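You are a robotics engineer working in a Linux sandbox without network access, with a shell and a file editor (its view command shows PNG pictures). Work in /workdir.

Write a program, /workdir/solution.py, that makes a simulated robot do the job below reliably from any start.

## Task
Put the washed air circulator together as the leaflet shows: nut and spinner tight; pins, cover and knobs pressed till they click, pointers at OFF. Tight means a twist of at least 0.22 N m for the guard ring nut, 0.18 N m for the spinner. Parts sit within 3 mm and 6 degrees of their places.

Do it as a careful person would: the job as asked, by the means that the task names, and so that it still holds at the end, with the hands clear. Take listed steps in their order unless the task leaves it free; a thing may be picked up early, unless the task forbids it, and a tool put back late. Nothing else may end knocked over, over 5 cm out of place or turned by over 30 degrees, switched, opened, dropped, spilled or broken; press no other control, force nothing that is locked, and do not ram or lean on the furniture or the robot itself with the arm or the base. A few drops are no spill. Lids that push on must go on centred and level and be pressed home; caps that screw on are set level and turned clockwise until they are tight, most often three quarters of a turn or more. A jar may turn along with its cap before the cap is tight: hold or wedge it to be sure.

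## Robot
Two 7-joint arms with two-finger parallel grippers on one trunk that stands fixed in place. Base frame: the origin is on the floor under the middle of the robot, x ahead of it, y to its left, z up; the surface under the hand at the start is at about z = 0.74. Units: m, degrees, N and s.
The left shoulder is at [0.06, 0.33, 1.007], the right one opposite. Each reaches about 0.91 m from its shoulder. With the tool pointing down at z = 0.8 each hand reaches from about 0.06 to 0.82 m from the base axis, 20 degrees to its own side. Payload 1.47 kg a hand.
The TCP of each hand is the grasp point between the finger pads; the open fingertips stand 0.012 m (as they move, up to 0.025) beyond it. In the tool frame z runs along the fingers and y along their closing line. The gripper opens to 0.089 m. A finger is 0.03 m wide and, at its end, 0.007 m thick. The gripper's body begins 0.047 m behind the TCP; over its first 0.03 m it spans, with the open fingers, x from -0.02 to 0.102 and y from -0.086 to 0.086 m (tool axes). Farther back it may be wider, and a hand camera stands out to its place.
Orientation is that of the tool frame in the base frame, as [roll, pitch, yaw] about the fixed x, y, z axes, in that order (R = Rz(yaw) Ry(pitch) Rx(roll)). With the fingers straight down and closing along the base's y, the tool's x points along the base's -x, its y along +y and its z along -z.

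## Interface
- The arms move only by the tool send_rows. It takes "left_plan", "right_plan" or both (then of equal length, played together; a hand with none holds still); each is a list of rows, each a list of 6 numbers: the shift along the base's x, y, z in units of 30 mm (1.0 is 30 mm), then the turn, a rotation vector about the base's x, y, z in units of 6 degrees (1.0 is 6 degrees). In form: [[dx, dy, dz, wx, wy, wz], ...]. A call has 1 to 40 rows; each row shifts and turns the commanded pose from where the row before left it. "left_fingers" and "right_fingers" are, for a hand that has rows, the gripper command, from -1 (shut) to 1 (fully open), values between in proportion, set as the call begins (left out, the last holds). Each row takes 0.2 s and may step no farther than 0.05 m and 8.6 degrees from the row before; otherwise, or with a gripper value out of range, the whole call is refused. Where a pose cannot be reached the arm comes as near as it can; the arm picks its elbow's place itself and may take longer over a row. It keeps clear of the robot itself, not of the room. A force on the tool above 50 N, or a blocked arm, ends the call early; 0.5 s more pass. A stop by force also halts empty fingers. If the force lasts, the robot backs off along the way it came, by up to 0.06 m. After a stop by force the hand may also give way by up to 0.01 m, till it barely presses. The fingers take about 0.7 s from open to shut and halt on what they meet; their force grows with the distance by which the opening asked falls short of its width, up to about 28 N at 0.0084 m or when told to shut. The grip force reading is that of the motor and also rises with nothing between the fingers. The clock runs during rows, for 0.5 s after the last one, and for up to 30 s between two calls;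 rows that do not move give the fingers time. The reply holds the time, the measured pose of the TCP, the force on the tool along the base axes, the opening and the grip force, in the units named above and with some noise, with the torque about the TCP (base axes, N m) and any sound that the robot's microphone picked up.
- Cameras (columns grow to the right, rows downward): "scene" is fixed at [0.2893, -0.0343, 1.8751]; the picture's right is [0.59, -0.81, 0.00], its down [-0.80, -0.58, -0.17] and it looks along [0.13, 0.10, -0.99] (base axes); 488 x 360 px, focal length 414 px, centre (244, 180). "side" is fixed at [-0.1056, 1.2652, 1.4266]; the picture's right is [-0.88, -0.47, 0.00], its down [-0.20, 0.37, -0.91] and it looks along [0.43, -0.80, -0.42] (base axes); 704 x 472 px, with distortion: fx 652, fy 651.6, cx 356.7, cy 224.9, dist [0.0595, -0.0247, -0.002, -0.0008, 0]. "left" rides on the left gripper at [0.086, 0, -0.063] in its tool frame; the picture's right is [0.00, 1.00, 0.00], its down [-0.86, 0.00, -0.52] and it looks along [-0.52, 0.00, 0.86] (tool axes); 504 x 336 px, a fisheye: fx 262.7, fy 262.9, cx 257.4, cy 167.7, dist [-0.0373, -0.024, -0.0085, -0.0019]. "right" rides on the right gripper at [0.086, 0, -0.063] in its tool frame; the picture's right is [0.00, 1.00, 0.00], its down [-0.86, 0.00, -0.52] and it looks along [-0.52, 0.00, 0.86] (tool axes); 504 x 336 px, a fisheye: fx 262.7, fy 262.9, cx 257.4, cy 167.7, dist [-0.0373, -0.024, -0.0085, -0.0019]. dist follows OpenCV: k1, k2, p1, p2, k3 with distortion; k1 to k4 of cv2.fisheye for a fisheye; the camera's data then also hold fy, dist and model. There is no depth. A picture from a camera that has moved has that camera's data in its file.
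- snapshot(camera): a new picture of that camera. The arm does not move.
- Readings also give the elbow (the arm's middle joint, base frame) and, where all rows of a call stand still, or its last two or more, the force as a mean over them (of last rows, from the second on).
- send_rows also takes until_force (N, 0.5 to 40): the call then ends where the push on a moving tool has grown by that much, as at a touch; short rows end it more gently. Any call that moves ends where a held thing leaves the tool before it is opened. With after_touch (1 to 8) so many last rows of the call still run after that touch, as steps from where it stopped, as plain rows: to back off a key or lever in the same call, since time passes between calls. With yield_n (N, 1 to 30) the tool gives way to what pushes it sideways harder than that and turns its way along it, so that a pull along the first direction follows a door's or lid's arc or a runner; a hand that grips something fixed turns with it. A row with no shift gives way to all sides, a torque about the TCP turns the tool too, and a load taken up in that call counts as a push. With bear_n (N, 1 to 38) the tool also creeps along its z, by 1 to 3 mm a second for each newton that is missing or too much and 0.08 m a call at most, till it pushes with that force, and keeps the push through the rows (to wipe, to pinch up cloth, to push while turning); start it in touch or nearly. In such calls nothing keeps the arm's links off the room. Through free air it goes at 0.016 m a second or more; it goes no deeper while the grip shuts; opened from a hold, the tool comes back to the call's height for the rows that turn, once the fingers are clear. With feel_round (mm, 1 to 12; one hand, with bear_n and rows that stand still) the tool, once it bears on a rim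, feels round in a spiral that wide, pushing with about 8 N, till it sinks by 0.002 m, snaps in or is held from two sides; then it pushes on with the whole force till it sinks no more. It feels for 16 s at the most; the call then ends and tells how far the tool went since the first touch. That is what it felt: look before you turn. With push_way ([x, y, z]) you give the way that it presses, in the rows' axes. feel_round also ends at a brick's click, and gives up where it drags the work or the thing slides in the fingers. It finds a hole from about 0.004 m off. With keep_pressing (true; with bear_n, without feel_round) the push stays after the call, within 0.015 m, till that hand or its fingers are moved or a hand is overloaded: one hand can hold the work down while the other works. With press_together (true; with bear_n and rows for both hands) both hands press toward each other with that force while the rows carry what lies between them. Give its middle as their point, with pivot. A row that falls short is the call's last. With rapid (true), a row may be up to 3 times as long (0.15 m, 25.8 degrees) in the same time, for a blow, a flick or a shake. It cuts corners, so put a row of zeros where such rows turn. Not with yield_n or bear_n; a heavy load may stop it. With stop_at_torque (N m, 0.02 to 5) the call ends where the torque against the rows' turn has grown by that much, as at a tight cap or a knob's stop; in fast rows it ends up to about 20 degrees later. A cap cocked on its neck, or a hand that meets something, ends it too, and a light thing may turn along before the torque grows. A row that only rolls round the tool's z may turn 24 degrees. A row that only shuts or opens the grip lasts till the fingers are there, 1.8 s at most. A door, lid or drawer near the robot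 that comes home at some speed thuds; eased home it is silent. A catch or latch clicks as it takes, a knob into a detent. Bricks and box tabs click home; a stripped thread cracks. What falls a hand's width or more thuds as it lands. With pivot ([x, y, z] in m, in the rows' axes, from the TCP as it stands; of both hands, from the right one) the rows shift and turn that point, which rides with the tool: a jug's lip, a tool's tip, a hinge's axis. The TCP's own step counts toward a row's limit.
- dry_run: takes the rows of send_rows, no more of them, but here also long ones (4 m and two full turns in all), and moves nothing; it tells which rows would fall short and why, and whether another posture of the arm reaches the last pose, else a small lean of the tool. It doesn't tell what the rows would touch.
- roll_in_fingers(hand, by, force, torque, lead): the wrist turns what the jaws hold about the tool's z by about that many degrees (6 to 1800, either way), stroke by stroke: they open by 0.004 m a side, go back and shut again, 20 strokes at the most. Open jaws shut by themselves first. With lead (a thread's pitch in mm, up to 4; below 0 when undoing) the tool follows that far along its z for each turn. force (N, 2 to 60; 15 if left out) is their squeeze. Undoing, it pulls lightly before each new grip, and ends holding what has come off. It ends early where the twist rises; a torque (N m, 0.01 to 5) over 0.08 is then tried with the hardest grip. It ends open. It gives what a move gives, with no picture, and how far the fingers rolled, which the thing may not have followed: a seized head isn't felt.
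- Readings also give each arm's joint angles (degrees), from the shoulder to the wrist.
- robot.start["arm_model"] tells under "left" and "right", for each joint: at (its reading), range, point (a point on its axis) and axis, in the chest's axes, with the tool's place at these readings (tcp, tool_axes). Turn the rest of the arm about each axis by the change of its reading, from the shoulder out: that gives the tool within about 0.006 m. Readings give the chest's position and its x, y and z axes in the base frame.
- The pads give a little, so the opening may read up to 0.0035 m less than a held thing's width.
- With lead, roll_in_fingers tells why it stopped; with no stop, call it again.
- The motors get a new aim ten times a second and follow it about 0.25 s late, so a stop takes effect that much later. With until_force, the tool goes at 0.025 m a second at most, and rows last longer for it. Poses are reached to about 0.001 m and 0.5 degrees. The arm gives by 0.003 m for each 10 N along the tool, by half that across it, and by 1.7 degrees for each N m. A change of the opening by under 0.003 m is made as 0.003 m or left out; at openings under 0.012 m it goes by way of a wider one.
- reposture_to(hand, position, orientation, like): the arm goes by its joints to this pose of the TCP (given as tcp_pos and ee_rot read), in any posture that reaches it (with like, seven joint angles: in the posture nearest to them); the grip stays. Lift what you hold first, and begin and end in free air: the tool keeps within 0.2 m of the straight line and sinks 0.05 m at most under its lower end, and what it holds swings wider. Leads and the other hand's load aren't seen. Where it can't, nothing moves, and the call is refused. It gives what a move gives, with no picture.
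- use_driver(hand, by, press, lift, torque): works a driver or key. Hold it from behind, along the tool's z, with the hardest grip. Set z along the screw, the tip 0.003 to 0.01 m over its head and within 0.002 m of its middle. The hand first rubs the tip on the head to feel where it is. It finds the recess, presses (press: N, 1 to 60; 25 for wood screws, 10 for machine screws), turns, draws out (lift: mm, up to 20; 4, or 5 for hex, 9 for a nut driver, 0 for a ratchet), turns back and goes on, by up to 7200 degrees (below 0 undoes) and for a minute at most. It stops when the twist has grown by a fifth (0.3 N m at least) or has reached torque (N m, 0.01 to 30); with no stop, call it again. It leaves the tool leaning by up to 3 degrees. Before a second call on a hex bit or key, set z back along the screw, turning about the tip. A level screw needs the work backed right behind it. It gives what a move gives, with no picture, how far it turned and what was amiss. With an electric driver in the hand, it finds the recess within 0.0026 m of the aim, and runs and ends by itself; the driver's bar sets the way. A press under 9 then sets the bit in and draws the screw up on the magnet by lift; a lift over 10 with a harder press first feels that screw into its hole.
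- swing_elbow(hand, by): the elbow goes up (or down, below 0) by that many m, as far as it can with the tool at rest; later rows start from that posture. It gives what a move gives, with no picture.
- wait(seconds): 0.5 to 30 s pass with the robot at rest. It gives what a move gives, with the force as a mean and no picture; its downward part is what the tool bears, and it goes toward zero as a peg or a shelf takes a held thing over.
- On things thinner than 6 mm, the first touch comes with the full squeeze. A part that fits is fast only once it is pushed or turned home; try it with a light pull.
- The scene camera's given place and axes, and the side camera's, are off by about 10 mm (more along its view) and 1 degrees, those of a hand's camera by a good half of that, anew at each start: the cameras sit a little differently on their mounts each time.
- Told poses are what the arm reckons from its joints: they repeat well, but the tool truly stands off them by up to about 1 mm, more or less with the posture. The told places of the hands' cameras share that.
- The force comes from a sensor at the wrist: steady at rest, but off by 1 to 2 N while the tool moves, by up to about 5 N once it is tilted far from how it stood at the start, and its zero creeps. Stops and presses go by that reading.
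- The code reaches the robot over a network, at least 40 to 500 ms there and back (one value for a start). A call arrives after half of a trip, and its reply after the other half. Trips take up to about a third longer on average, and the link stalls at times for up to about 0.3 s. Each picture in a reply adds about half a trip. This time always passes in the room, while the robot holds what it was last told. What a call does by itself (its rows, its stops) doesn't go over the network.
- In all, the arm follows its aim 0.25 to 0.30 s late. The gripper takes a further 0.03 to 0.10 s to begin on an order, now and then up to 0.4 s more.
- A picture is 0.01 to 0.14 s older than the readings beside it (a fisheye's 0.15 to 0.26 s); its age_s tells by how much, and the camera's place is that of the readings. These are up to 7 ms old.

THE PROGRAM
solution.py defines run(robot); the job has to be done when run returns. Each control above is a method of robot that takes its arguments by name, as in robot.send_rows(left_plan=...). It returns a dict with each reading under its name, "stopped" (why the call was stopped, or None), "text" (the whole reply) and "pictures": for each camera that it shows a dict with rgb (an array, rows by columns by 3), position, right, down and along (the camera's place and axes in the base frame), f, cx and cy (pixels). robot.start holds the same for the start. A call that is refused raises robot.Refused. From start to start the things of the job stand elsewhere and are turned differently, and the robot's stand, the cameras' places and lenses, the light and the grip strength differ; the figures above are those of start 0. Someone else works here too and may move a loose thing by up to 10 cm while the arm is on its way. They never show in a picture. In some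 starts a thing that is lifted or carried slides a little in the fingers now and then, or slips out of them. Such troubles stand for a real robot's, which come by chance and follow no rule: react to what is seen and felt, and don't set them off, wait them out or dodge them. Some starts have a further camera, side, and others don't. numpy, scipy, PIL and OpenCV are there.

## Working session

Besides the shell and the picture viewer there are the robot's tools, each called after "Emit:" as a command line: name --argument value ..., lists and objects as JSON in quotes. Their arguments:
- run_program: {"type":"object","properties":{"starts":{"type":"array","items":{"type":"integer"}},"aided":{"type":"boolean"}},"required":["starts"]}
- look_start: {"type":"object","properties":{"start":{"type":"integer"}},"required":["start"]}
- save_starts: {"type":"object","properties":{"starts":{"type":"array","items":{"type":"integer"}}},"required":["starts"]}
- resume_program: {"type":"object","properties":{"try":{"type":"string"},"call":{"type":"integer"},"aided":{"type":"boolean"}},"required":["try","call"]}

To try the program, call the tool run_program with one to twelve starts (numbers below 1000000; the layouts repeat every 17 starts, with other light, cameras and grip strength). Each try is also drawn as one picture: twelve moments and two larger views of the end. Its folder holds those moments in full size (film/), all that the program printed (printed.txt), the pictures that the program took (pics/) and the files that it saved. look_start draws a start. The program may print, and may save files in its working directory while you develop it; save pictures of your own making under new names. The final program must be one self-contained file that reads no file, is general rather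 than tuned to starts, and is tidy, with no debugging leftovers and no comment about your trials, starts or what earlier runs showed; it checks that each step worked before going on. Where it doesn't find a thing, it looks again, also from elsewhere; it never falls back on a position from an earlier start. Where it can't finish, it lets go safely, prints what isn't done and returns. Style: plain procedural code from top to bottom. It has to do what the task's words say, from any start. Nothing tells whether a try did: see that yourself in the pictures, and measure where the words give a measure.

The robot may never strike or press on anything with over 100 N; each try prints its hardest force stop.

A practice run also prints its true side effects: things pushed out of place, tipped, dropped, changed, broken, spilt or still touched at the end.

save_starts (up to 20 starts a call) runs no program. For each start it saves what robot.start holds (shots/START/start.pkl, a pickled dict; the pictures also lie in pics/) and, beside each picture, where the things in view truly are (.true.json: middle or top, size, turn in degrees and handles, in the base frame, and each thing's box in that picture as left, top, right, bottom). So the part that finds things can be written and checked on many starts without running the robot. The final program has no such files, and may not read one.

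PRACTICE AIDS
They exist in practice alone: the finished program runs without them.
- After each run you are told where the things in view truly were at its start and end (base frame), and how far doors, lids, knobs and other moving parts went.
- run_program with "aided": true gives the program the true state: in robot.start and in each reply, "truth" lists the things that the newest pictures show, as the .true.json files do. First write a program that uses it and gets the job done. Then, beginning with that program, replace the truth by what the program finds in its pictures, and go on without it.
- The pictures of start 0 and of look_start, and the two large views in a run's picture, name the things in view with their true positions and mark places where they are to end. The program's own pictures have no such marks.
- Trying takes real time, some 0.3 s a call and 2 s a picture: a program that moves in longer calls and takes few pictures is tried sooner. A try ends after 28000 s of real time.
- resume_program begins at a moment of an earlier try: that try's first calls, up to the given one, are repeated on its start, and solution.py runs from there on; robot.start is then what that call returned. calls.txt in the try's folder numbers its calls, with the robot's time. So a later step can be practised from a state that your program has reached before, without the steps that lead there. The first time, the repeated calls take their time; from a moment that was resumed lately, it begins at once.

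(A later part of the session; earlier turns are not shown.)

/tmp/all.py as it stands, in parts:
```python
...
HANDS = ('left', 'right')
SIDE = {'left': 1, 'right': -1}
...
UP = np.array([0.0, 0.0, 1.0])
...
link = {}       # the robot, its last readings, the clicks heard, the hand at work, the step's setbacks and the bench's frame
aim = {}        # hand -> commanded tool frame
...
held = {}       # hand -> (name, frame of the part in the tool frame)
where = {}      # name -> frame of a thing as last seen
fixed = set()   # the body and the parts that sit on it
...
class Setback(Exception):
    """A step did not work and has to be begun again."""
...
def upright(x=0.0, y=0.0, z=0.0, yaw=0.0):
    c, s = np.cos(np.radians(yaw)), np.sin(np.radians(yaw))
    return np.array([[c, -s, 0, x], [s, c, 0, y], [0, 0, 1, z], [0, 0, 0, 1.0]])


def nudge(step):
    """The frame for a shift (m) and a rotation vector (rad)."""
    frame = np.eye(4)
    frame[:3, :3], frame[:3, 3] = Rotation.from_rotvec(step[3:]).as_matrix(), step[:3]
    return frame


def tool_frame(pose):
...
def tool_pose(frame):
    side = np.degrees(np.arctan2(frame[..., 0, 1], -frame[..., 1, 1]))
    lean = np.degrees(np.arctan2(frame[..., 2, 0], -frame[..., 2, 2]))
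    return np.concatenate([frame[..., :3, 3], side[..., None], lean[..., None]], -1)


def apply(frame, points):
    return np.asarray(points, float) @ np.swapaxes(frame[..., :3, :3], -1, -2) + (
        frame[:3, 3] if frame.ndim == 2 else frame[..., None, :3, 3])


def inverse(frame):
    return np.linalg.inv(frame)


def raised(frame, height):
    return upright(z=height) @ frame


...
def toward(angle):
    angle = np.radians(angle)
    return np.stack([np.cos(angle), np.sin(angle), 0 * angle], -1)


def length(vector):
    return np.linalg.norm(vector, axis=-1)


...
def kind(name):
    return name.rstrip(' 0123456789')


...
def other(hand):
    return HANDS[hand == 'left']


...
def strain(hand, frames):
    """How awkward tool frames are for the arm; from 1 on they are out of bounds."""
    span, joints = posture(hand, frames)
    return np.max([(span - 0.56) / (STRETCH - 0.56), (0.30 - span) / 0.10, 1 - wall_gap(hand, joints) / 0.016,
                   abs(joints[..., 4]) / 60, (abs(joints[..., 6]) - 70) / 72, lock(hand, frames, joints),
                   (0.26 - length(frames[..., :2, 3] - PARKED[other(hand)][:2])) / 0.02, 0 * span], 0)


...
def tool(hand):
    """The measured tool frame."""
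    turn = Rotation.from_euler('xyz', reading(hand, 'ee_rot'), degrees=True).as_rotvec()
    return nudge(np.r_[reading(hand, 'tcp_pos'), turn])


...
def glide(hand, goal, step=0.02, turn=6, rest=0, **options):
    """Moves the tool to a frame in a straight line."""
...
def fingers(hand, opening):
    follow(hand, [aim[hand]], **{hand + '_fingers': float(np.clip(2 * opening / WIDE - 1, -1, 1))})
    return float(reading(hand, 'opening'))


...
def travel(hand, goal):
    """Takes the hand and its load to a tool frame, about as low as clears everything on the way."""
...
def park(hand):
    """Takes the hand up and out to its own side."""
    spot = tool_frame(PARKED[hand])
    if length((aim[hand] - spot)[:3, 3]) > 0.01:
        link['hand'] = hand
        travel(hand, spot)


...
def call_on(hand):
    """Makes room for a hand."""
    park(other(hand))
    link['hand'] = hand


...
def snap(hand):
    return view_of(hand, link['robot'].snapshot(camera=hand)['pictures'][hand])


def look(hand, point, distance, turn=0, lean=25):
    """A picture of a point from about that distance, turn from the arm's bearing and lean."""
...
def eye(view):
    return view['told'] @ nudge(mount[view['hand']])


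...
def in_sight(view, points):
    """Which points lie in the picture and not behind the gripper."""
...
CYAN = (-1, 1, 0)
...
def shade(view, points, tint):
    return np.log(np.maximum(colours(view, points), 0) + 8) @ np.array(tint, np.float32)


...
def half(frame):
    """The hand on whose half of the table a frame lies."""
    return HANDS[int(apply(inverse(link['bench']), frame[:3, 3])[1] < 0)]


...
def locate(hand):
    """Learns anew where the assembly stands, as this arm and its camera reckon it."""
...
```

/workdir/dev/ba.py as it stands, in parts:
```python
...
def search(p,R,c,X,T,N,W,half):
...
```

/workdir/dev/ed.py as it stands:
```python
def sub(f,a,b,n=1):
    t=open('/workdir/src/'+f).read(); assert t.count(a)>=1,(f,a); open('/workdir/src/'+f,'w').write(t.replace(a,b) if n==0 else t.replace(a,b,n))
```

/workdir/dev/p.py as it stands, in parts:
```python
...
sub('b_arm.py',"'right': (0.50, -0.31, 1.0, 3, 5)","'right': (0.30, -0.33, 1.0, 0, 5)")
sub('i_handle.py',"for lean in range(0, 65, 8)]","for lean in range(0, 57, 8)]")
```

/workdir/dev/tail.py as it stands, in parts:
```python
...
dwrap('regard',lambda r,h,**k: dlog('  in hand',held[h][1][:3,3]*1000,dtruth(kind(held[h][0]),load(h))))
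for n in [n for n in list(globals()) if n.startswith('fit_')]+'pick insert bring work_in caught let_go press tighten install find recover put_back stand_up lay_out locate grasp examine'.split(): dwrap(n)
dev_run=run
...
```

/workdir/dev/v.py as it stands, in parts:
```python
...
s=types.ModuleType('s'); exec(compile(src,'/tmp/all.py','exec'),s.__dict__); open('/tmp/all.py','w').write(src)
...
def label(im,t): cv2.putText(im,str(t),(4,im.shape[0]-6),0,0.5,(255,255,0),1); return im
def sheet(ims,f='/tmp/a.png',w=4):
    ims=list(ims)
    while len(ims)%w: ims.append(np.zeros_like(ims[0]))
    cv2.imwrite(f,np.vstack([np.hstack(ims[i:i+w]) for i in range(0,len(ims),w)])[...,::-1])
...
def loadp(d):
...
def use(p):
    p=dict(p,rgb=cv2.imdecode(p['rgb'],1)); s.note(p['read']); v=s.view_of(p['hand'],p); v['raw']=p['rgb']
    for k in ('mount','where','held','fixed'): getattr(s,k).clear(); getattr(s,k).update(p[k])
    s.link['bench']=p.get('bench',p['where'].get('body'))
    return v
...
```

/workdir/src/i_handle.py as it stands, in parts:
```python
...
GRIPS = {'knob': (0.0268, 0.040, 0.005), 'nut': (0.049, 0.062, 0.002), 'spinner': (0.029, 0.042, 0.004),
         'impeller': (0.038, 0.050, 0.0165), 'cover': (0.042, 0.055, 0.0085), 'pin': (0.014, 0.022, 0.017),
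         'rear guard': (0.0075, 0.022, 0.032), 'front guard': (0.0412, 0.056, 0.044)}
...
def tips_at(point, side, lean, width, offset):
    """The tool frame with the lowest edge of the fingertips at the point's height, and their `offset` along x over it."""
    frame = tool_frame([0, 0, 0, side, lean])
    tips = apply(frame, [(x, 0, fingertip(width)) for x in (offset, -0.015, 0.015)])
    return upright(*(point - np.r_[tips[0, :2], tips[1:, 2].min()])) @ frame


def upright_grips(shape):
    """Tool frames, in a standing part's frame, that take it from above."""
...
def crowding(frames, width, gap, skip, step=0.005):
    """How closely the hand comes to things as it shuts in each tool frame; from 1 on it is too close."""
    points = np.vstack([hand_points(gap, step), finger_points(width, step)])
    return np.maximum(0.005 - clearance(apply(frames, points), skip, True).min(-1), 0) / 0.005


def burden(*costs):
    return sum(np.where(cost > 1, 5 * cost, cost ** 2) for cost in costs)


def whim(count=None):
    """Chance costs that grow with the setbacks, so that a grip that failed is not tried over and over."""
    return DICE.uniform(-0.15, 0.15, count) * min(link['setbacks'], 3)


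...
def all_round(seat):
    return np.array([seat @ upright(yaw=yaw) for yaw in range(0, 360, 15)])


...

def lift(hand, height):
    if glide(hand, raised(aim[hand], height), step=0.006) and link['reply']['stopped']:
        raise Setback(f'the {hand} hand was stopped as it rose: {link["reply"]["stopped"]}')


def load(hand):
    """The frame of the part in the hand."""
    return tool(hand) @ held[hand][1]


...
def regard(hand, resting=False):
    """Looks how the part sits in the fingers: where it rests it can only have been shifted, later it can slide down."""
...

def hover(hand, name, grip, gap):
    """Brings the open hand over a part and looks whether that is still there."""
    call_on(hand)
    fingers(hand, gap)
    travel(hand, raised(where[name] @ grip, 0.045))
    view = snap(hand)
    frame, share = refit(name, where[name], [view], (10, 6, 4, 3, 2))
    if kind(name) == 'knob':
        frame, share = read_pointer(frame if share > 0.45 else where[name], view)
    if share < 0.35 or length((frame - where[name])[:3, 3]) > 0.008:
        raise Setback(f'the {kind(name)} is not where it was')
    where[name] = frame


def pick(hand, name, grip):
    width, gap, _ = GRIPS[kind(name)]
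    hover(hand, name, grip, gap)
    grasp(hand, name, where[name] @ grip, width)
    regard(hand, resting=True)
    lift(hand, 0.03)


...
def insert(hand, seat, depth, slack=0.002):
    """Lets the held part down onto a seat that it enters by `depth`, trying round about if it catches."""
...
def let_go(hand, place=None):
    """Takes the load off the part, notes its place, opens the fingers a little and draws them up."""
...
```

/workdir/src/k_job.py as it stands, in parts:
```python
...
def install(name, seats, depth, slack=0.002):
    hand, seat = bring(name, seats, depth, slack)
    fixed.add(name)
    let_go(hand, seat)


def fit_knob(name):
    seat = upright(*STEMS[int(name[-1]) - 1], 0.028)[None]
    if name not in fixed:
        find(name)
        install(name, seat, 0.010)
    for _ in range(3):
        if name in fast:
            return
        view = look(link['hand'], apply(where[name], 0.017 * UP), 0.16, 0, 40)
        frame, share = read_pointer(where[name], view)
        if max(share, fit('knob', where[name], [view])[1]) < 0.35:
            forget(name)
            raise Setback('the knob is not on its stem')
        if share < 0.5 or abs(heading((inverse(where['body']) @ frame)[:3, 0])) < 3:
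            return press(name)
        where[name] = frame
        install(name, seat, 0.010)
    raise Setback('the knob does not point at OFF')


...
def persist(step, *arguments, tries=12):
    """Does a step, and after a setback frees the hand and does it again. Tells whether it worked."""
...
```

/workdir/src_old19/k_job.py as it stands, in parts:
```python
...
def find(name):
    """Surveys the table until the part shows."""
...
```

View /tmp/a.png

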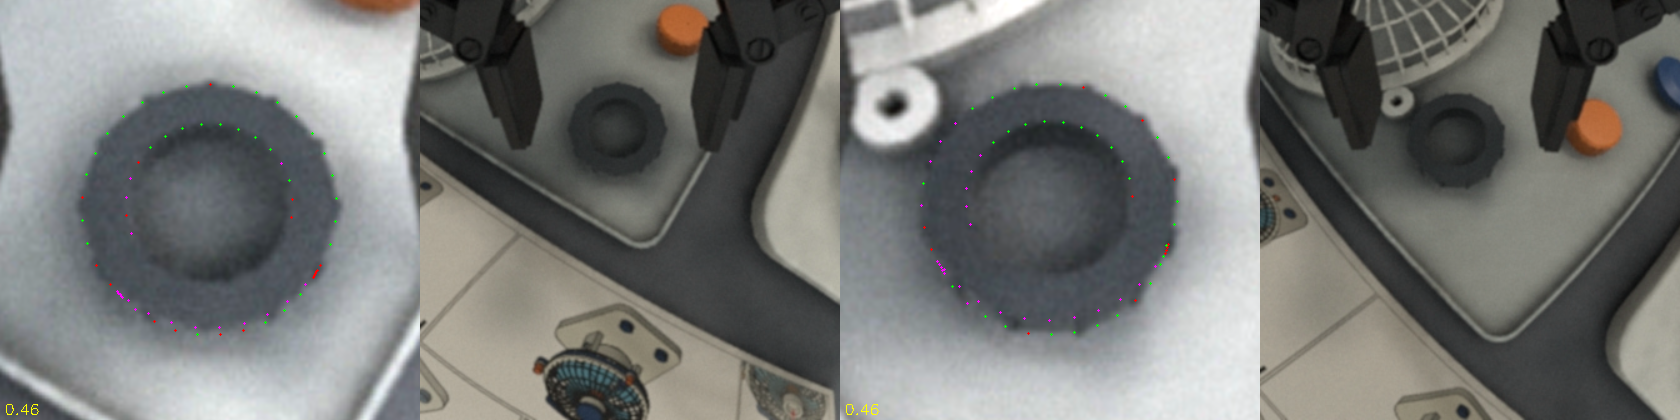

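```bash
cd /workdir; python - <<'E'
import glob,re
for f in sorted(glob.glob('runs/02[2359]_*/log.txt')+glob.glob('runs/03[045]_*/log.txt')):
    L=open(f).read().split('\n'); S=re.findall(r'(\d+_start\d+)',f)[0]; cur=[]
    for l in L:
        if '> pick' in l: cur=[]
        m=re.search(r'fit ([a-z ]+?)( \d)? moved (\[.*?\]) share ([\d.]+) err (\[.*?\])',l)
        if m: cur.append((float(m.group(4)),m.group(1),m.group(3),m.group(5)))
        if '! pick' in l and 'not where' in l: print(S,re.sub(r'\s+',' ',str(max(cur))))
E
```

```text
022_start14 (0.03, 'nut', '[-0.1 -3.1 0. ]', '[-0.9 27.8 0. ]')
022_start4 (0.04, 'nut', '[-5.2 0.2 0. ]', '[58.7 10.6 0. ]')
029_start29 (0.04, 'nut', '[0.2 3.3 0. ]', '[ 6.2 33.3 0. ]')
030_start45 (0.0, 'pointer', '[0. 0. 0.]', '[-53.8 -24.4 0.2]')
030_start47 (0.06, 'impeller', '[-3.3 4.6 0. ]', '[-82.6 -14.2 0. ]')
034_start51 (0.06, 'nut', '[3.1 2.7 0. ]', '[19.7 48.4 0. ]')
034_start63 (0.02, 'impeller', '[0. 0. 0.]', '[-99. -4.8 0. ]')
035_start115 (0.0, 'pointer', '[0. 0. 0.]', '[20.6 40.1 0.2]')
035_start133 (0.17, 'impeller', '[-1.8 -0.9 0. ]', '[-46. -24.7 0. ]')
```

```bash
cd /workdir/dev; python - <<'E'
from ed import sub
sub('i_handle.py',"    if share < 0.35 or length((frame - where[name])[:3, 3]) > 0.008:","    if share < 0.28 or length((frame - where[name])[:3, 3]) > 0.008:")
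E
grep -n "" ../runs/034_start59/log.txt | sed -n '/#392 /,/#430 /p' | sed 's/  */ /g' | cut -c1-140 | grep -v "repo\|send l 2 (0.[0-9]* 0.[0-9]* 0.9\|send r"; cat > t76.py <<'E'
from v import *
P=loadp('34:59'); ims=[]
print([ (k,P[k]['hand']) for k in P if 370<k<425])
for c in [k for k in P if 378<k<425 and P[k]['hand']=='left']:
    v=use(P[c]); ims.append(label(np.ascontiguousarray(np.clip(v['rgb']*1.3,0,255).astype(np.uint8)[::-1,::-1]),c))
sheet(ims,w=3)
E
python t76.py
```

```text
478: 685.9 #392 . send l 8 (0.3658 0.3425 0.9712 s-0 l0) F [0.1, -0.3, -0.8] Tz 0.0 o 0.0 q3 -0 q7 -2 q5 0 q6 67 ey 0.326 stopped in row 7 (
479: 685.9 #392 ! insert Setback('the left arm was stopped on its way: stopped in row 7 (left hand): the held thing left the tool; the comma
480: 685.9 #392 ! bring Setback('the left arm was stopped on its way: stopped in row 7 (left hand): the held thing left the tool; the comman
481: 685.9 #392 ! install Setback('the left arm was stopped on its way: stopped in row 7 (left hand): the held thing left the tool; the comm
482: 685.9 #392 ! fit_impeller Setback('the left arm was stopped on its way: stopped in row 7 (left hand): the held thing left the tool; the
483: 685.9 #392 > recover
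484: 685.9 #392 > fit_impeller impeller
485: 685.9 #392 > find impeller
486: 685.9 #392 > survey right 0
488: 688.6 #394 . send l 2 (0.3804 0.4993 1.0003 s25 l5) F [0.2, 0.1, -1.0] Tz 0.0 o 0.0 q3 -0 q7 -3 q5 0 q6 63 ey 0.292 
495: 698.1 #402 fit tray moved [-0.5 0. 0. ] share 0.95 err [-0.4 0.2 0. ] true [0.44, -0.145, 0.75] yaw -90.0/-90 tilt 0/0
496: 698.1 #402 seen front guard(21,-344) cover(-93,-151) spinner(-40,-199) pin 1(-122,-333) pin 2(-159,-426) pin 3(-195,-272)
497: 698.1 #402 > survey left 0
502: 712.6 #407 . send l 1 {'left_fingers': 1.0} (0.3813 0.4339 0.9545 s18 l25) F [0.13, -0.17, -0.79] Tz 0.02 o 0.0887 q3 -0 q7 0 q5 -0 q6 
503: 712.6 #408 fit tray moved [0. 0. 0.] share 0.98 err [-0.1 1.1 4. ] true [0.44, 0.425, 0.746] yaw -90.0/-90 tilt 0/0
504: 712.6 #408 seen front guard(21,-344) impeller(-0,305) cover(-93,-151) spinner(-40,-199) pin 1(-122,-333) pin 2(-159,-426) pin 3(-195,-2
505: 712.6 #408 > install impeller 0.037
506: 712.6 #408 > bring impeller 0.037 0.002
507: 712.6 #408 choose impeller cost -0.14 left (0.4684 0.4459 0.7849 s75 l0) (0.4696 0.1412 0.9049 s-90 l0)
508: 712.6 #408 > locate left
513: 724.3 #414 fit rim moved [ 0.2 -0.1 -0.2] share 0.82 err [0.4 1.2 0.3] true [0.474, 0.139, 0.86] yaw -90.0/-90 tilt 0/0
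514: 724.3 #414 > pick left impeller
515: 726.1 #415 . send l 1 {'left_fingers': 0.12612612612612617} (0.4410 0.1918 0.9865 s-71 l37) F [-0.22, -0.17, -0.98] Tz 0.02 o 0.0499 q3
517: 731.5 #417 . send l 3 (0.4684 0.4451 0.8298 s75 l0) F [0.0, -0.2, -0.5] Tz -0.01 o 0.0499 q3 -0 q7 60 q5 -0 q6 38 ey 0.350 
518: 731.5 #418 fit impeller moved [-0. -0.7 0. ] share 0.77 err [2.7 3.2 0. ] true [0.469, 0.442, 0.757] yaw 7.0/-90 tilt 180/0
519: 731.5 #418 > grasp left impeller 0.038
520: 733.9 #419 . send l 5 {'until_force': 6} (0.4681 0.4454 0.8071 s75 l-0) F [0.16, -0.09, -0.81] Tz 0.0 o 0.0499 q3 -0 q7 59 q5 0 q6 35 e
521: 735.0 #420 . send l 2 (0.4681 0.4453 0.8034 s75 l-0) F [0.0, -0.3, -0.7] Tz 0.0 o 0.0499 q3 -0 q7 59 q5 0 q6 34 ey 0.355 
522: 736.2 #421 . send l 2 (0.4686 0.4456 0.7991 s75 l-0) F [0.0, -0.1, -0.7] Tz 0.01 o 0.0499 q3 -0 q7 59 q5 0 q6 34 ey 0.356 
523: 737.4 #422 . send l 2 (0.4683 0.4454 0.7951 s75 l-0) F [0.2, -0.3, -0.8] Tz 0.01 o 0.0499 q3 -0 q7 59 q5 0 q6 33 ey 0.357 
524: 738.5 #423 . send l 2 (0.4688 0.4454 0.7910 s75 l-0) F [0.1, -0.2, -0.6] Tz 0.0 o 0.0499 q3 -0 q7 59 q5 0 q6 32 ey 0.357 
525: 739.7 #424 . send l 2 (0.4692 0.4455 0.7907 s75 l-0) F [-0.9, 0.4, 6.5] Tz 0.02 o 0.0505 q3 -0 q7 59 q5 0 q6 32 ey 0.358 
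526: 739.7 #424 ! grasp Setback('the fingers met something beside the impeller')
527: 739.7 #424 ! pick Setback('the fingers met something beside the impeller')
528: 739.7 #424 ! bring Setback('the fingers met something beside the impeller')
529: 739.7 #424 ! install Setback('the fingers met something beside the impeller')
530: 739.7 #424 ! fit_impeller Setback('the fingers met something beside the impeller')
531: 739.7 #424 > recover
532: 741.3 #425 . send l 1 {'left_fingers': 0.2725225225225225} (0.4693 0.4454 0.7907 s75 l-0) F [0.03, -0.31, -0.6] Tz 0.01 o 0.0567 q3 -0 
533: 743.2 #426 . send l 6 (0.4686 0.4451 0.8172 s75 l-0) F [0.1, -0.2, -0.7] Tz -0.01 o 0.0567 q3 -0 q7 59 q5 0 q6 37 ey 0.352 
534: 743.2 #426 > fit_impeller impeller
535: 743.2 #426 > find impeller
536: 743.2 #426 > survey left 0
539: 747.9 #429 . send l 1 {'left_fingers': 1.0} (0.3814 0.4339 0.9555 s18 l25) F [0.09, -0.14, -0.77] Tz 0.01 o 0.0887 q3 -0 q7 0 q5 -0 q6 
540: 747.9 #430 fit tray moved [-0. 0. 0.] share 0.98 err [0.1 1.1 4. ] true [0.44, 0.425, 0.746] yaw -90.0/-90 tilt 0/0
[(371, 'left'), (374, 'left'), (377, 'left'), (381, 'left'), (390, 'left'), (399, 'right'), (402, 'right'), (408, 'left'), (411, 'left'), (414, 'left'), (418, 'left')]
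```

View /tmp/a.png

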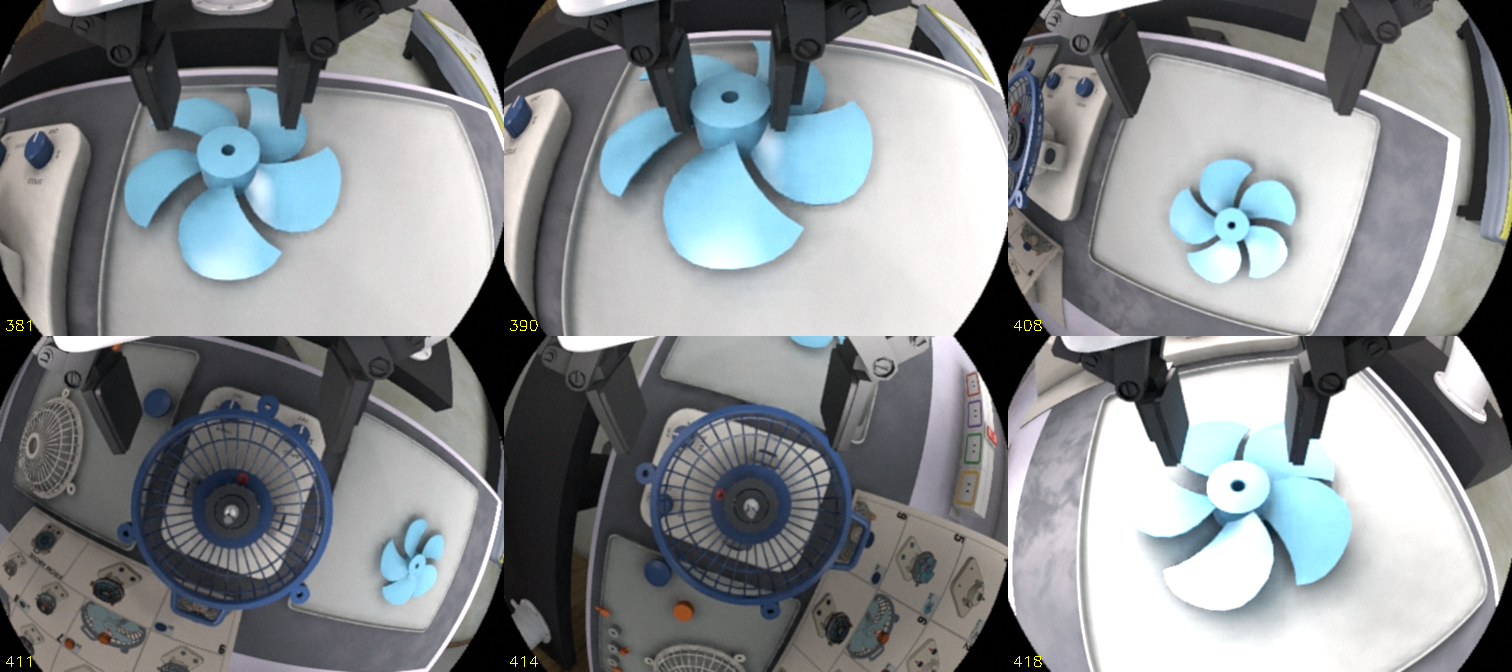

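```bash
cd /workdir/dev; cat > t77.py <<'E'
from v import *
import re
def phases(v,F,radii,h=0.013):
    ang=np.arange(0,360,3.0); out=[]
    for r in radii:
        p=s.apply(F,r*s.toward(ang)+h*s.UP)[None]; val=s.shade(v,p,s.CYAN)[0]; seen=s.in_sight(v,p)[0]
        out.append(((val-val[seen].mean())*seen*np.exp(5j*np.radians(ang))).sum()/seen.sum())
    return np.array(out)
R=[0.03,0.04,0.05,0.06,0.068,0.073]
for d in ['34:59']+sorted(glob.glob('/workdir/runs/035_*'))+sorted(glob.glob('/workdir/runs/034_*'))[:5]:
    P=loadp(d); n=0
    for k,p in P.items():
        if p['hand']!='left' or 'impeller' in p['fixed'] or p['held'] or not p['truth']: continue
        T=[t for t in p['truth'] if t['name']=='fan impeller']
        if not T or 'impeller' not in P[min([j for j in P if j>k] or [k])]['where']: continue
        F=P[min([j for j in P if j>k] or [k])]['where']['impeller']; v=use(p)
        way=s.eye(v)[:3,3]-F[:3,3]; off=np.degrees(np.arccos(way[2]/s.length(way)))
        if s.length((F[:3,3]-T[0]['centre'])[:2])>0.01 or off>42 or s.length(way)>0.4: continue
        z=phases(v,F,R); n+=1
        if n<=2 or (d=='34:59' and n<8): print(d[-8:],k,'tilt',T[0]['tilt'],'dist %.2f off %.0f'%(s.length(way),off),np.round(np.degrees(np.angle(z[1:]/z[0]))/5),abs(z).round(2))
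E
python t77.py
```

```text
34:59 29 tilt 0 dist 0.34 off 23 [ 3.  8. 14. 19. 20.] [0.04 0.05 0.06 0.07 0.09 0.06]
34:59 205 tilt 0 dist 0.34 off 23 [ 3.  8. 13. 18. 19.] [0.04 0.05 0.06 0.07 0.08 0.06]
34:59 208 tilt 0 dist 0.36 off 37 [ 3.  7. 12. 17. 15.] [0.04 0.05 0.06 0.08 0.09 0.05]
34:59 211 tilt 0 dist 0.37 off 39 [nan nan nan nan nan] [ nan  nan 0.03 0.05 0.09 0.08]
34:59 216 tilt 0 dist 0.23 off 41 [-1.  5. 10. 14. 12.] [0.03 0.04 0.06 0.08 0.08 0.06]
34:59 252 tilt 0 dist 0.40 off 30 [nan nan nan nan nan] [ nan 0.04 0.05 0.07 0.08 0.07]
34:59 371 tilt 0 dist 0.34 off 23 [ 4.  8. 14. 19. 20.] [0.04 0.05 0.06 0.07 0.09 0.06]
start100 29 tilt 0 dist 0.32 off 23 [ 3.  7. 12. 18. 18.] [0.05 0.05 0.06 0.08 0.09 0.06]
start100 71 tilt 0 dist 0.34 off 39 [ 1.  6. 11. 16. 15.] [0.04 0.05 0.06 0.08 0.09 0.05]
start103 29 tilt 0 dist 0.34 off 25 [ 1.  5. 11. 16. 17.] [0.06 0.06 0.06 0.07 0.09 0.06]
start103 71 tilt 0 dist 0.35 off 39 [-1.  5.  9. 13. 13.] [0.03 0.04 0.06 0.07 0.08 0.05]
start105 29 tilt 0 dist 0.33 off 22 [ 2.  5. 10. 16. 17.] [0.05 0.05 0.06 0.08 0.09 0.06]
start105 113 tilt 0 dist 0.25 off 37 [ 0.  4.  9. 15. 17.] [0.02 0.03 0.05 0.07 0.09 0.06]
start107 29 tilt 0 dist 0.33 off 23 [ 2.  6. 12. 17. 17.] [0.06 0.06 0.07 0.08 0.1  0.06]
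start107 73 tilt 0 dist 0.35 off 39 [ 2.  4.  9. 14. 14.] [0.04 0.04 0.06 0.07 0.08 0.05]
start108 30 tilt 0 dist 0.34 off 24 [ 2.  5. 11. 18. 18.] [0.06 0.05 0.06 0.07 0.09 0.07]
start108 77 tilt 0 dist 0.35 off 36 [ 3.  7. 11. 16. 17.] [0.03 0.05 0.06 0.08 0.09 0.05]
start111 29 tilt 0 dist 0.33 off 22 [ 1.  5. 12. 20. 21.] [0.05 0.04 0.05 0.06 0.07 0.05]
start111 70 tilt 0 dist 0.35 off 39 [ 2.  7. 13. 18. 17.] [0.04 0.04 0.05 0.07 0.09 0.05]
start115 29 tilt 0 dist 0.34 off 22 [ 1.  4. 10. 16. 17.] [0.05 0.06 0.06 0.08 0.09 0.06]
start115 73 tilt 0 dist 0.36 off 38 [-1.  2.  7. 11. 10.] [0.02 0.04 0.05 0.07 0.07 0.04]
start116 29 tilt 0 dist 0.31 off 23 [ 2.  5. 12. 17. 18.] [0.05 0.06 0.07 0.08 0.1  0.06]
start116 113 tilt 0 dist 0.24 off 39 [-1.  4. 12. 16. 16.] [0.02 0.03 0.04 0.06 0.08 0.06]
start118 30 tilt 0 dist 0.33 off 23 [ 2.  5. 11. 17. 18.] [0.05 0.05 0.06 0.07 0.09 0.06]
start118 72 tilt 0 dist 0.35 off 39 [ 1.  5.  9. 13. 13.] [0.03 0.05 0.06 0.07 0.08 0.05]
start120 29 tilt 0 dist 0.33 off 24 [ 3.  6. 10. 16. 17.] [0.05 0.05 0.06 0.07 0.09 0.06]
start120 71 tilt 0 dist 0.35 off 39 [ 0.  5. 10. 15. 13.] [0.03 0.04 0.06 0.07 0.08 0.05]
start124 29 tilt 0 dist 0.33 off 22 [ 6.  9. 13. 19. 20.] [0.04 0.04 0.05 0.07 0.08 0.06]
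start124 73 tilt 0 dist 0.36 off 39 [-0.  4.  9. 14. 12.] [0.03 0.05 0.06 0.07 0.08 0.05]
start133 29 tilt 0 dist 0.32 off 23 [ 2.  6. 11. 17. 18.] [0.05 0.06 0.07 0.08 0.09 0.06]
start133 115 tilt 0 dist 0.24 off 37 [-4. -0.  5. 11. 12.] [0.02 0.04 0.05 0.08 0.08 0.05]
_start39 31 tilt 0 dist 0.34 off 21 [ 1.  5. 10. 16. 17.] [0.05 0.06 0.06 0.08 0.1  0.06]
_start39 75 tilt 0 dist 0.36 off 38 [-1. -0.  3.  8.  8.] [0.02 0.04 0.05 0.07 0.08 0.04]
_start51 29 tilt 0 dist 0.33 off 22 [ 2.  6. 13. 17. 18.] [0.06 0.06 0.07 0.08 0.1  0.07]
_start51 72 tilt 0 dist 0.35 off 39 [-5. -2.  2.  7.  6.] [0.02 0.03 0.05 0.07 0.08 0.05]
_start52 28 tilt 0 dist 0.32 off 24 [ 0.  5. 10. 16. 17.] [0.05 0.06 0.06 0.08 0.09 0.06]
_start52 70 tilt 0 dist 0.35 off 40 [ 5.  9. 13. 17. 16.] [0.01 0.03 0.05 0.07 0.08 0.05]
_start53 29 tilt 0 dist 0.34 off 21 [ 4.  6. 12. 17. 17.] [0.04 0.05 0.06 0.08 0.09 0.06]
_start53 72 tilt 0 dist 0.37 off 38 [ 1.  5. 10. 15. 14.] [0.04 0.05 0.06 0.08 0.09 0.05]
_start55 28 tilt 0 dist 0.33 off 22 [ 2.  4.  9. 15. 16.] [0.04 0.06 0.06 0.07 0.09 0.06]
_start55 70 tilt 0 dist 0.35 off 39 [-0.  4.  8. 12. 11.] [0.02 0.04 0.06 0.07 0.08 0.05]/workdir/dev/t77.py:7: RuntimeWarning: Mean of empty slice.
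  out.append(((val-val[seen].mean())*seen*np.exp(5j*np.radians(ang))).sum()/seen.sum())
numpy/_core/_methods.py:144: RuntimeWarning: invalid value encountered in divide
  ret = ret.dtype.type(ret / rcount)
/workdir/dev/t77.py:20: RuntimeWarning: invalid value encountered in divide
  if n<=2 or (d=='34:59' and n<8): print(d[-8:],k,'tilt',T[0]['tilt'],'dist %.2f off %.0f'%(s.length(way),off),np.round(np.degrees(np.angle(z[1:]/z[0]))/5),abs(z).round(2))
```

```bash
cd /workdir/dev; cat > ../src/j_turn.py <<'E'
# ---------------------------------------------------------------- an impeller that has fallen on its face

def upside_down(name):
    """Whether the blades, seen from above, sweep the wrong way round."""
    hand, angles = half(where[name]), np.arange(0, 360, 3.0)
    call_on(hand)
    view = look(hand, apply(where[name], 0.013 * UP), 0.22, 0, 31)
    confirm(name, view)
    rings = apply(where[name], np.multiply.outer([0.04, 0.068], toward(angles)) + 0.013 * UP)
    inner, outer = shade(view, rings, CYAN) @ np.exp(5j * np.radians(angles))
    return np.angle(outer / inner) < 0


def pass_over(name, giver, grip):
    """Takes the impeller by the foot of its hub and holds it out sideways for the other hand, which gets it by the top."""
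    taker, (width, gap, _), way = other(giver), GRIPS[name], SIDE[giver]
    by_foot = np.array([tips_at(0.023 * UP, side, 0, width, 0) for side in range(0, 360, 15)])
    ready = {hand: tool_frame([0.47, 0.05 + 0.2 * SIDE[hand], 1.08, -90 * SIDE[hand], 0]) for hand in HANDS}
    pick(giver, name, by_foot[np.argmin(burden(strain(giver, where[name] @ by_foot)) + whim(len(by_foot)))])
    travel(giver, ready[giver])
    sweep(giver, tool_frame([0.47, 0.07 + 0.02 * way, 1.08, -90 * way, 90]))
    frames = all_round(load(giver) @ nudge([0, 0, 0.026, np.pi, 0, 0])) @ grip
    frame = frames[frames[:, 2, 0].argmax()]
    fingers(taker, gap)
    travel(taker, ready[taker])
    sweep(taker, frame @ upright(z=-0.03))
    glide(taker, frame, step=0.005, rest=2, until_force=3)
    taken = abs(fingers(taker, 0) - width) < 0.003
    empty = giver if taken else taker
    if taken:
        del held[giver]
        held[taker] = name, inverse(tool(taker)) @ frame @ inverse(grip)
    fingers(empty, gap)
    sweep(empty, aim[empty] @ upright(z=-0.04))
    for hand in (empty, other(empty)):
        sweep(hand, ready[hand])
    call_on(other(empty))
    if not taken:
        raise Setback('the impeller did not pass from hand to hand')
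    regard(taker, resting=True)


def fit_turned_over(name, seat, depth):
    giver, grips = half(where[name]), upright_grips(name)
    taker, frames = other(giver), where['body'] @ seat @ grips
    grip = grips[np.argmin(burden(strain(taker, frames), crowding(frames, *GRIPS[name][:2], [name])) + tool_pose(frames)[:, 4] / 60)]
    locate(taker)
    pass_over(name, giver, grip)
    where[name] = where['body'] @ seat
    insert(taker, where[name], depth)
    fixed.add(name)
    let_go(taker, where[name])


E
python - <<'E'
from ed import sub
sub('i_handle.py','''def hover(hand, name, grip, gap):
    """Brings the open hand over a part and looks whether that is still there."""
    call_on(hand)
    fingers(hand, gap)
    travel(hand, raised(where[name] @ grip, 0.045))
    view = snap(hand)
    frame, share''','''def confirm(name, view):
    """Checks in a close view that a loose part is still where it was seen, and notes its exact place."""
    frame, share''')
sub('i_handle.py','''    width, gap, _ = GRIPS[kind(name)]
    hover(hand, name, grip, gap)
''','''    width, gap, _ = GRIPS[kind(name)]
    call_on(hand)
    fingers(hand, gap)
    travel(hand, raised(where[name] @ grip, 0.045))
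    confirm(name, snap(hand))
''')
sub('i_handle.py','''def lift(hand, height):
    if glide(hand, raised(aim[hand], height), step=0.006) and link['reply']['stopped']:
        raise Setback(f'the {hand} hand was stopped as it rose: {link["reply"]["stopped"]}')
''','''def sweep(hand, frame, step=0.02):
    """Moves the tool straight to a frame through free air."""
    if glide(hand, frame, step) and link['reply']['stopped']:
        raise Setback(f'the {hand} hand was stopped: {link["reply"]["stopped"]}')


def lift(hand, height):
    sweep(hand, raised(aim[hand], height), 0.006)
''')
sub('k_job.py','''        find(name)
        install(name, all_round(upright(z=0.124)), 0.037)
''','''        find(name)
        if upside_down(name):
            return fit_turned_over(name, upright(z=0.124), 0.037)
        install(name, all_round(upright(z=0.124)), 0.037)
''')
E
sed -i "s/'pick insert bring/'pass_over upside_down pick insert bring/" tail.py
cat > /tmp/body.py <<'E'
def go():
    link['hand']='left'
    print(persist(fit_impeller,'impeller',tries=2))
    for h in HANDS: park(h)
E
python res.py 34:59 408 /tmp/body.py; sed -n '405,410p' ../runs/034_start59/calls.txt | cut -c1-150
```

```text
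405 709.7 s reposture_to
406 710.8 s send_rows
407 712.6 s send_rows
408 712.8 s snapshot
409 717.1 s reposture_to
410 718.2 s send_rows
```

Emit:
resume_program --try "034_start59" --call 408 --aided true

```text
start 59: the program ran to its end; ended at 834 s after 78 calls; force stops 0; side effects: none; picture: runs/036_start59/film.png
truly, at the start (base frame, m): fan body middle [0.445, 0.14, 0.82], turned -90.0 degrees; rear guard middle [0.477, 0.487, 0.764], turned -90.0 degrees; fan impeller middle [0.369, 0.341, 0.757], turned -90.0 degrees; front guard middle [0.483, -0.203, 0.771], turned -90.0 degrees; guard ring nut middle [0.545, -0.03, 0.751], turned -90.0 degrees; spinner middle [0.431, -0.058, 0.753], turned 79.0 degrees; centre cover middle [0.378, -0.01, 0.753], turned -91.0 degrees; locking pin middle [0.291, -0.131, 0.754], turned -2.0 degrees; locking pin middle [0.346, -0.206, 0.751], turned -115.0 degrees; locking pin middle [0.326, -0.286, 0.751], turned 6.0 degrees; control knob middle [0.297, 0.056, 0.748], turned 74.0 degrees; control knob middle [0.327, -0.095, 0.752], turned -90.0 degrees; guard tray middle [0.44, -0.145, 0.75], turned -90.0 degrees; blade tray middle [0.44, 0.425, 0.746], turned -90.0 degrees; fan leaflet middle [0.705, -0.01, 0.873], turned -90.0 degrees
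truly, at the end (base frame, m): fan body middle [0.445, 0.14, 0.82], turned -90.0 degrees; rear guard middle [0.474, 0.139, 0.86], turned -90.0 degrees; fan impeller middle [0.477, 0.442, 0.757], turned 7.0 degrees; front guard middle [0.483, -0.203, 0.771], turned -90.0 degrees; guard ring nut middle [0.47, 0.14, 0.85], turned -124.0 degrees; spinner middle [0.431, -0.058, 0.753], turned 79.0 degrees; centre cover middle [0.378, -0.01, 0.753], turned -92.0 degrees; locking pin middle [0.291, -0.131, 0.754], turned 0.0 degrees; locking pin middle [0.344, -0.205, 0.751], turned 159.0 degrees; locking pin middle [0.326, -0.284, 0.751], turned 91.0 degrees; control knob middle [0.365, 0.185, 0.775], turned -91.0 degrees; control knob middle [0.365, 0.095, 0.775], turned -90.0 degrees; blade tray middle [0.44, 0.425, 0.746], turned -90.0 degrees; guard tray middle [0.44, -0.145, 0.75], turned -90.0 degrees
truly, parts that move: socket bar switch turns from -6 (shut) to 6 (open) degrees: -6 at the start, -6 to -6 on the way, -6 at the end
Setback: the fingers did not close on the impeller
Setback: the fingers did not close on the impeller
False
```

```bash
cd /workdir; sed 's/  */ /g' runs/036_start59/log.txt | cut -c1-165 | head -52
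```

```text
 712.8 #0 > fit_impeller impeller
 712.8 #0 > find impeller
 712.8 #0 > survey right 0
 714.5 #1 . repo l 0 (0.3794 0.4999 1.0005 s25 l5) F [0.2, -0.2, -0.8] Tz 0.01 o 0.0887 q3 -1 q7 -3 q5 0 q6 64 ey 0.293 
 715.6 #2 . send l 2 (0.3807 0.4998 0.9993 s25 l5) F [0.1, -0.2, -0.9] Tz 0.01 o 0.0887 q3 -0 q7 -3 q5 0 q6 63 ey 0.293 
 717.6 #3 . repo r 0 (0.3978 -0.2476 0.9849 s14 l9) F [0.0, 0.1, 1.4] Tz -0.01 o 0.0883 q3 0 q7 0 q5 0 q6 57 ey -0.356 
 719.8 #4 . repo r 0 (0.4303 -0.0978 0.9650 s32 l14) F [0.4, -0.1, 1.0] Tz 0.01 o 0.0883 q3 -0 q7 -0 q5 0 q6 43 ey -0.346 
 720.9 #5 . repo r 0 (0.4070 -0.0244 0.9550 s41 l17) F [0.3, -0.2, 0.8] Tz 0.01 o 0.0883 q3 4 q7 -1 q5 1 q6 38 ey -0.330 
 722.8 #6 . send r 2 (0.4071 -0.0238 0.9561 s41 l17) F [0.4, -0.2, 1.0] Tz 0.01 o 0.0883 q3 4 q7 -1 q5 2 q6 38 ey -0.331 
 725.5 #8 . repo r 0 (0.4364 -0.2075 0.9525 s18 l9) F [-0.2, 0.1, 0.9] Tz -0.01 o 0.0883 q3 0 q7 -0 q5 0 q6 49 ey -0.344 
 727.4 #9 . send r 2 (0.4356 -0.2093 0.9516 s18 l9) F [0.2, -0.1, 1.3] Tz 0.0 o 0.0883 q3 1 q7 0 q5 -0 q6 49 ey -0.344 
 727.4 #10 fit tray moved [-0.6 -0. 0. ] share 0.96 err [-0.3 0.3 0. ] true [0.44, -0.145, 0.75] yaw -90.0/-90 tilt 0/0
 727.4 #10 seen front guard(21,-344) cover(-92,-151) spinner(-40,-199) pin 1(-159,-426) pin 2(-123,-334) pin 3(-199,-266)
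 727.4 #10 > survey left 0
 736.2 #11 . repo r 0 (0.2297 -0.3300 1.0000 s-0 l5) F [0.5, -0.1, 0.9] Tz 0.0 o 0.0883 q3 0 q7 0 q5 -0 q6 88 ey -0.330 
 737.4 #12 . send r 2 (0.2299 -0.3299 1.0002 s-0 l5) F [0.7, 0.1, 0.8] Tz 0.0 o 0.0883 q3 0 q7 0 q5 -0 q6 88 ey -0.331 
 739.0 #13 . repo l 0 (0.3813 0.4335 0.9551 s18 l25) F [0.2, -0.1, -0.5] Tz 0.0 o 0.0887 q3 0 q7 -0 q5 -0 q6 35 ey 0.278 
 740.2 #14 . send l 2 (0.3812 0.4337 0.9549 s18 l25) F [0.0, -0.1, -0.8] Tz 0.01 o 0.0887 q3 0 q7 0 q5 0 q6 35 ey 0.277 
 740.2 #15 fit tray moved [-0. -0. 0.] share 0.94 err [-0.2 1.1 4. ] true [0.44, 0.425, 0.746] yaw -90.0/-90 tilt 0/0
 740.2 #15 seen front guard(21,-344) impeller(-0,305) cover(-92,-151) spinner(-40,-199) pin 1(-159,-426) pin 2(-123,-334) pin 3(-199,-266)
 740.2 #15 > upside_down impeller
 743.5 #16 . repo l 0 (0.4462 0.4395 0.8828 s16 l23) F [0.0, -0.2, -0.7] Tz 0.01 o 0.0887 q3 0 q7 -0 q5 0 q6 15 ey 0.319 
 744.7 #17 . send l 2 (0.4460 0.4396 0.8832 s16 l23) F [0.1, 0.0, -0.8] Tz 0.0 o 0.0887 q3 0 q7 -0 q5 0 q6 15 ey 0.319 
 744.7 #18 fit impeller moved [-0.6 -0.4 0. ] share 0.91 err [2.1 3.5 0. ] true [0.469, 0.442, 0.757] yaw 7.0/-90 tilt 180/0
 744.7 #18 > fit_turned_over impeller 0.037
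 744.7 #18 > locate right
 747.1 #19 . repo l 0 (0.3802 0.5005 0.9997 s25 l5) F [0.2, -0.3, -1.1] Tz 0.01 o 0.0887 q3 -1 q7 -3 q5 0 q6 63 ey 0.293 
 748.3 #20 . send l 2 (0.3802 0.4995 1.0000 s25 l5) F [0.1, -0.2, -0.8] Tz 0.0 o 0.0887 q3 -1 q7 -3 q5 -0 q6 64 ey 0.294 
 750.2 #21 . repo r 0 (0.4144 -0.2242 0.9947 s34 l16) F [0.5, 0.2, 0.6] Tz 0.02 o 0.0883 q3 -0 q7 -24 q5 7 q6 51 ey -0.357 
 752.4 #22 . repo r 0 (0.4643 0.0883 0.9862 s95 l37) F [1.0, 0.0, 0.7] Tz 0.09 o 0.0883 q3 6 q7 -85 q5 43 q6 46 ey -0.276 
 753.5 #23 . send r 2 (0.4633 0.0880 0.9878 s95 l37) F [0.9, 0.1, 0.3] Tz 0.08 o 0.0883 q3 6 q7 -85 q5 43 q6 46 ey -0.276 
 758.2 #25 . repo r 0 (0.4066 0.1367 0.9869 s5 l37) F [-0.3, 0.1, 2.0] Tz -0.01 o 0.0883 q3 -0 q7 85 q5 -44 q6 46 ey -0.247 
 759.4 #26 . send r 2 (0.4067 0.1367 0.9869 s5 l37) F [-0.1, 0.2, 1.9] Tz -0.02 o 0.0883 q3 -0 q7 85 q5 -44 q6 46 ey -0.247 
 759.4 #27 fit rim moved [-0.2 -1.4 -0.2] share 0.82 err [-0. -0. 0.3] true [0.474, 0.139, 0.86] yaw -90.0/-90 tilt 0/0
 759.4 #27 > pass_over impeller left
 759.4 #27 > pick left impeller
 762.3 #28 . repo r 0 (0.4237 -0.2442 0.9971 s1 l13) F [-0.1, 0.4, 1.0] Tz -0.02 o 0.0883 q3 0 q7 16 q5 -4 q6 54 ey -0.354 
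 764.1 #29 . repo r 0 (0.2300 -0.3303 0.9999 s0 l5) F [-0.1, 0.3, 0.7] Tz -0.01 o 0.0883 q3 -0 q7 0 q5 0 q6 88 ey -0.330 
 765.3 #30 . send r 2 (0.2301 -0.3303 0.9999 s-0 l5) F [0.1, 0.2, 0.7] Tz 0.0 o 0.0883 q3 -0 q7 0 q5 -0 q6 88 ey -0.330 
 766.6 #31 . send l 1 {'left_fingers': 0.12612612612612617} (0.3798 0.4996 1.0003 s25 l5) F [-0.02, -0.02, -0.88] Tz 0.0 o 0.0499 q3 -1 q7 -3 q5 -0 q6 64 ey 0.293 
 768.8 #32 . repo l 0 (0.4680 0.4455 0.8362 s75 l-0) F [-0.1, 0.0, -1.2] Tz 0.0 o 0.0499 q3 4 q7 59 q5 -0 q6 40 ey 0.350 
 770.0 #33 . send l 2 (0.4676 0.4455 0.8365 s75 l-0) F [-0.1, -0.1, -1.0] Tz 0.0 o 0.0499 q3 4 q7 59 q5 -0 q6 40 ey 0.350 
 770.0 #34 fit impeller moved [ 0.7 -0.4 0. ] share 0.74 err [2.8 3.1 0. ] true [0.469, 0.442, 0.757] yaw 7.0/-90 tilt 180/0
 770.0 #34 > grasp left impeller 0.038
 772.5 #35 . send l 5 {'until_force': 6} (0.4684 0.4451 0.8130 s75 l0) F [0.05, -0.08, -1.03] Tz 0.0 o 0.0499 q3 4 q7 61 q5 -1 q6 36 ey 0.355 
 773.6 #36 . send l 2 (0.4685 0.4454 0.8095 s75 l0) F [0.1, -0.2, -0.8] Tz 0.0 o 0.0499 q3 4 q7 61 q5 -1 q6 35 ey 0.356 
 774.8 #37 . send l 2 (0.4683 0.4452 0.8052 s75 l0) F [0.1, -0.1, -1.0] Tz 0.0 o 0.0499 q3 4 q7 61 q5 -2 q6 34 ey 0.357 
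 776.0 #38 . send l 2 (0.4687 0.4450 0.8013 s75 l0) F [0.2, -0.1, -0.8] Tz 0.01 o 0.0499 q3 4 q7 61 q5 -2 q6 34 ey 0.358 
 777.1 #39 . send l 2 (0.4685 0.4451 0.7976 s75 l0) F [0.0, 0.1, -0.9] Tz 0.0 o 0.0499 q3 4 q7 61 q5 -2 q6 33 ey 0.359 
 778.3 #40 . send l 2 (0.4687 0.4451 0.7932 s75 l0) F [0.0, 0.0, -1.0] Tz 0.0 o 0.0499 q3 4 q7 61 q5 -2 q6 32 ey 0.360 
 779.4 #41 . send l 2 (0.4687 0.4452 0.7914 s75 l0) F [0.1, -0.2, -1.0] Tz 0.01 o 0.0499 q3 4 q7 61 q5 -2 q6 32 ey 0.360 
 781.0 #42 . send l 1 {'left_fingers': -1.0} (0.4694 0.4456 0.7943 s75 l0) F [-0.2, -0.03, 4.32] Tz -0.01 o 0.0 q3 4 q7 61 q5 -2 q6 32 ey 0.360 
```

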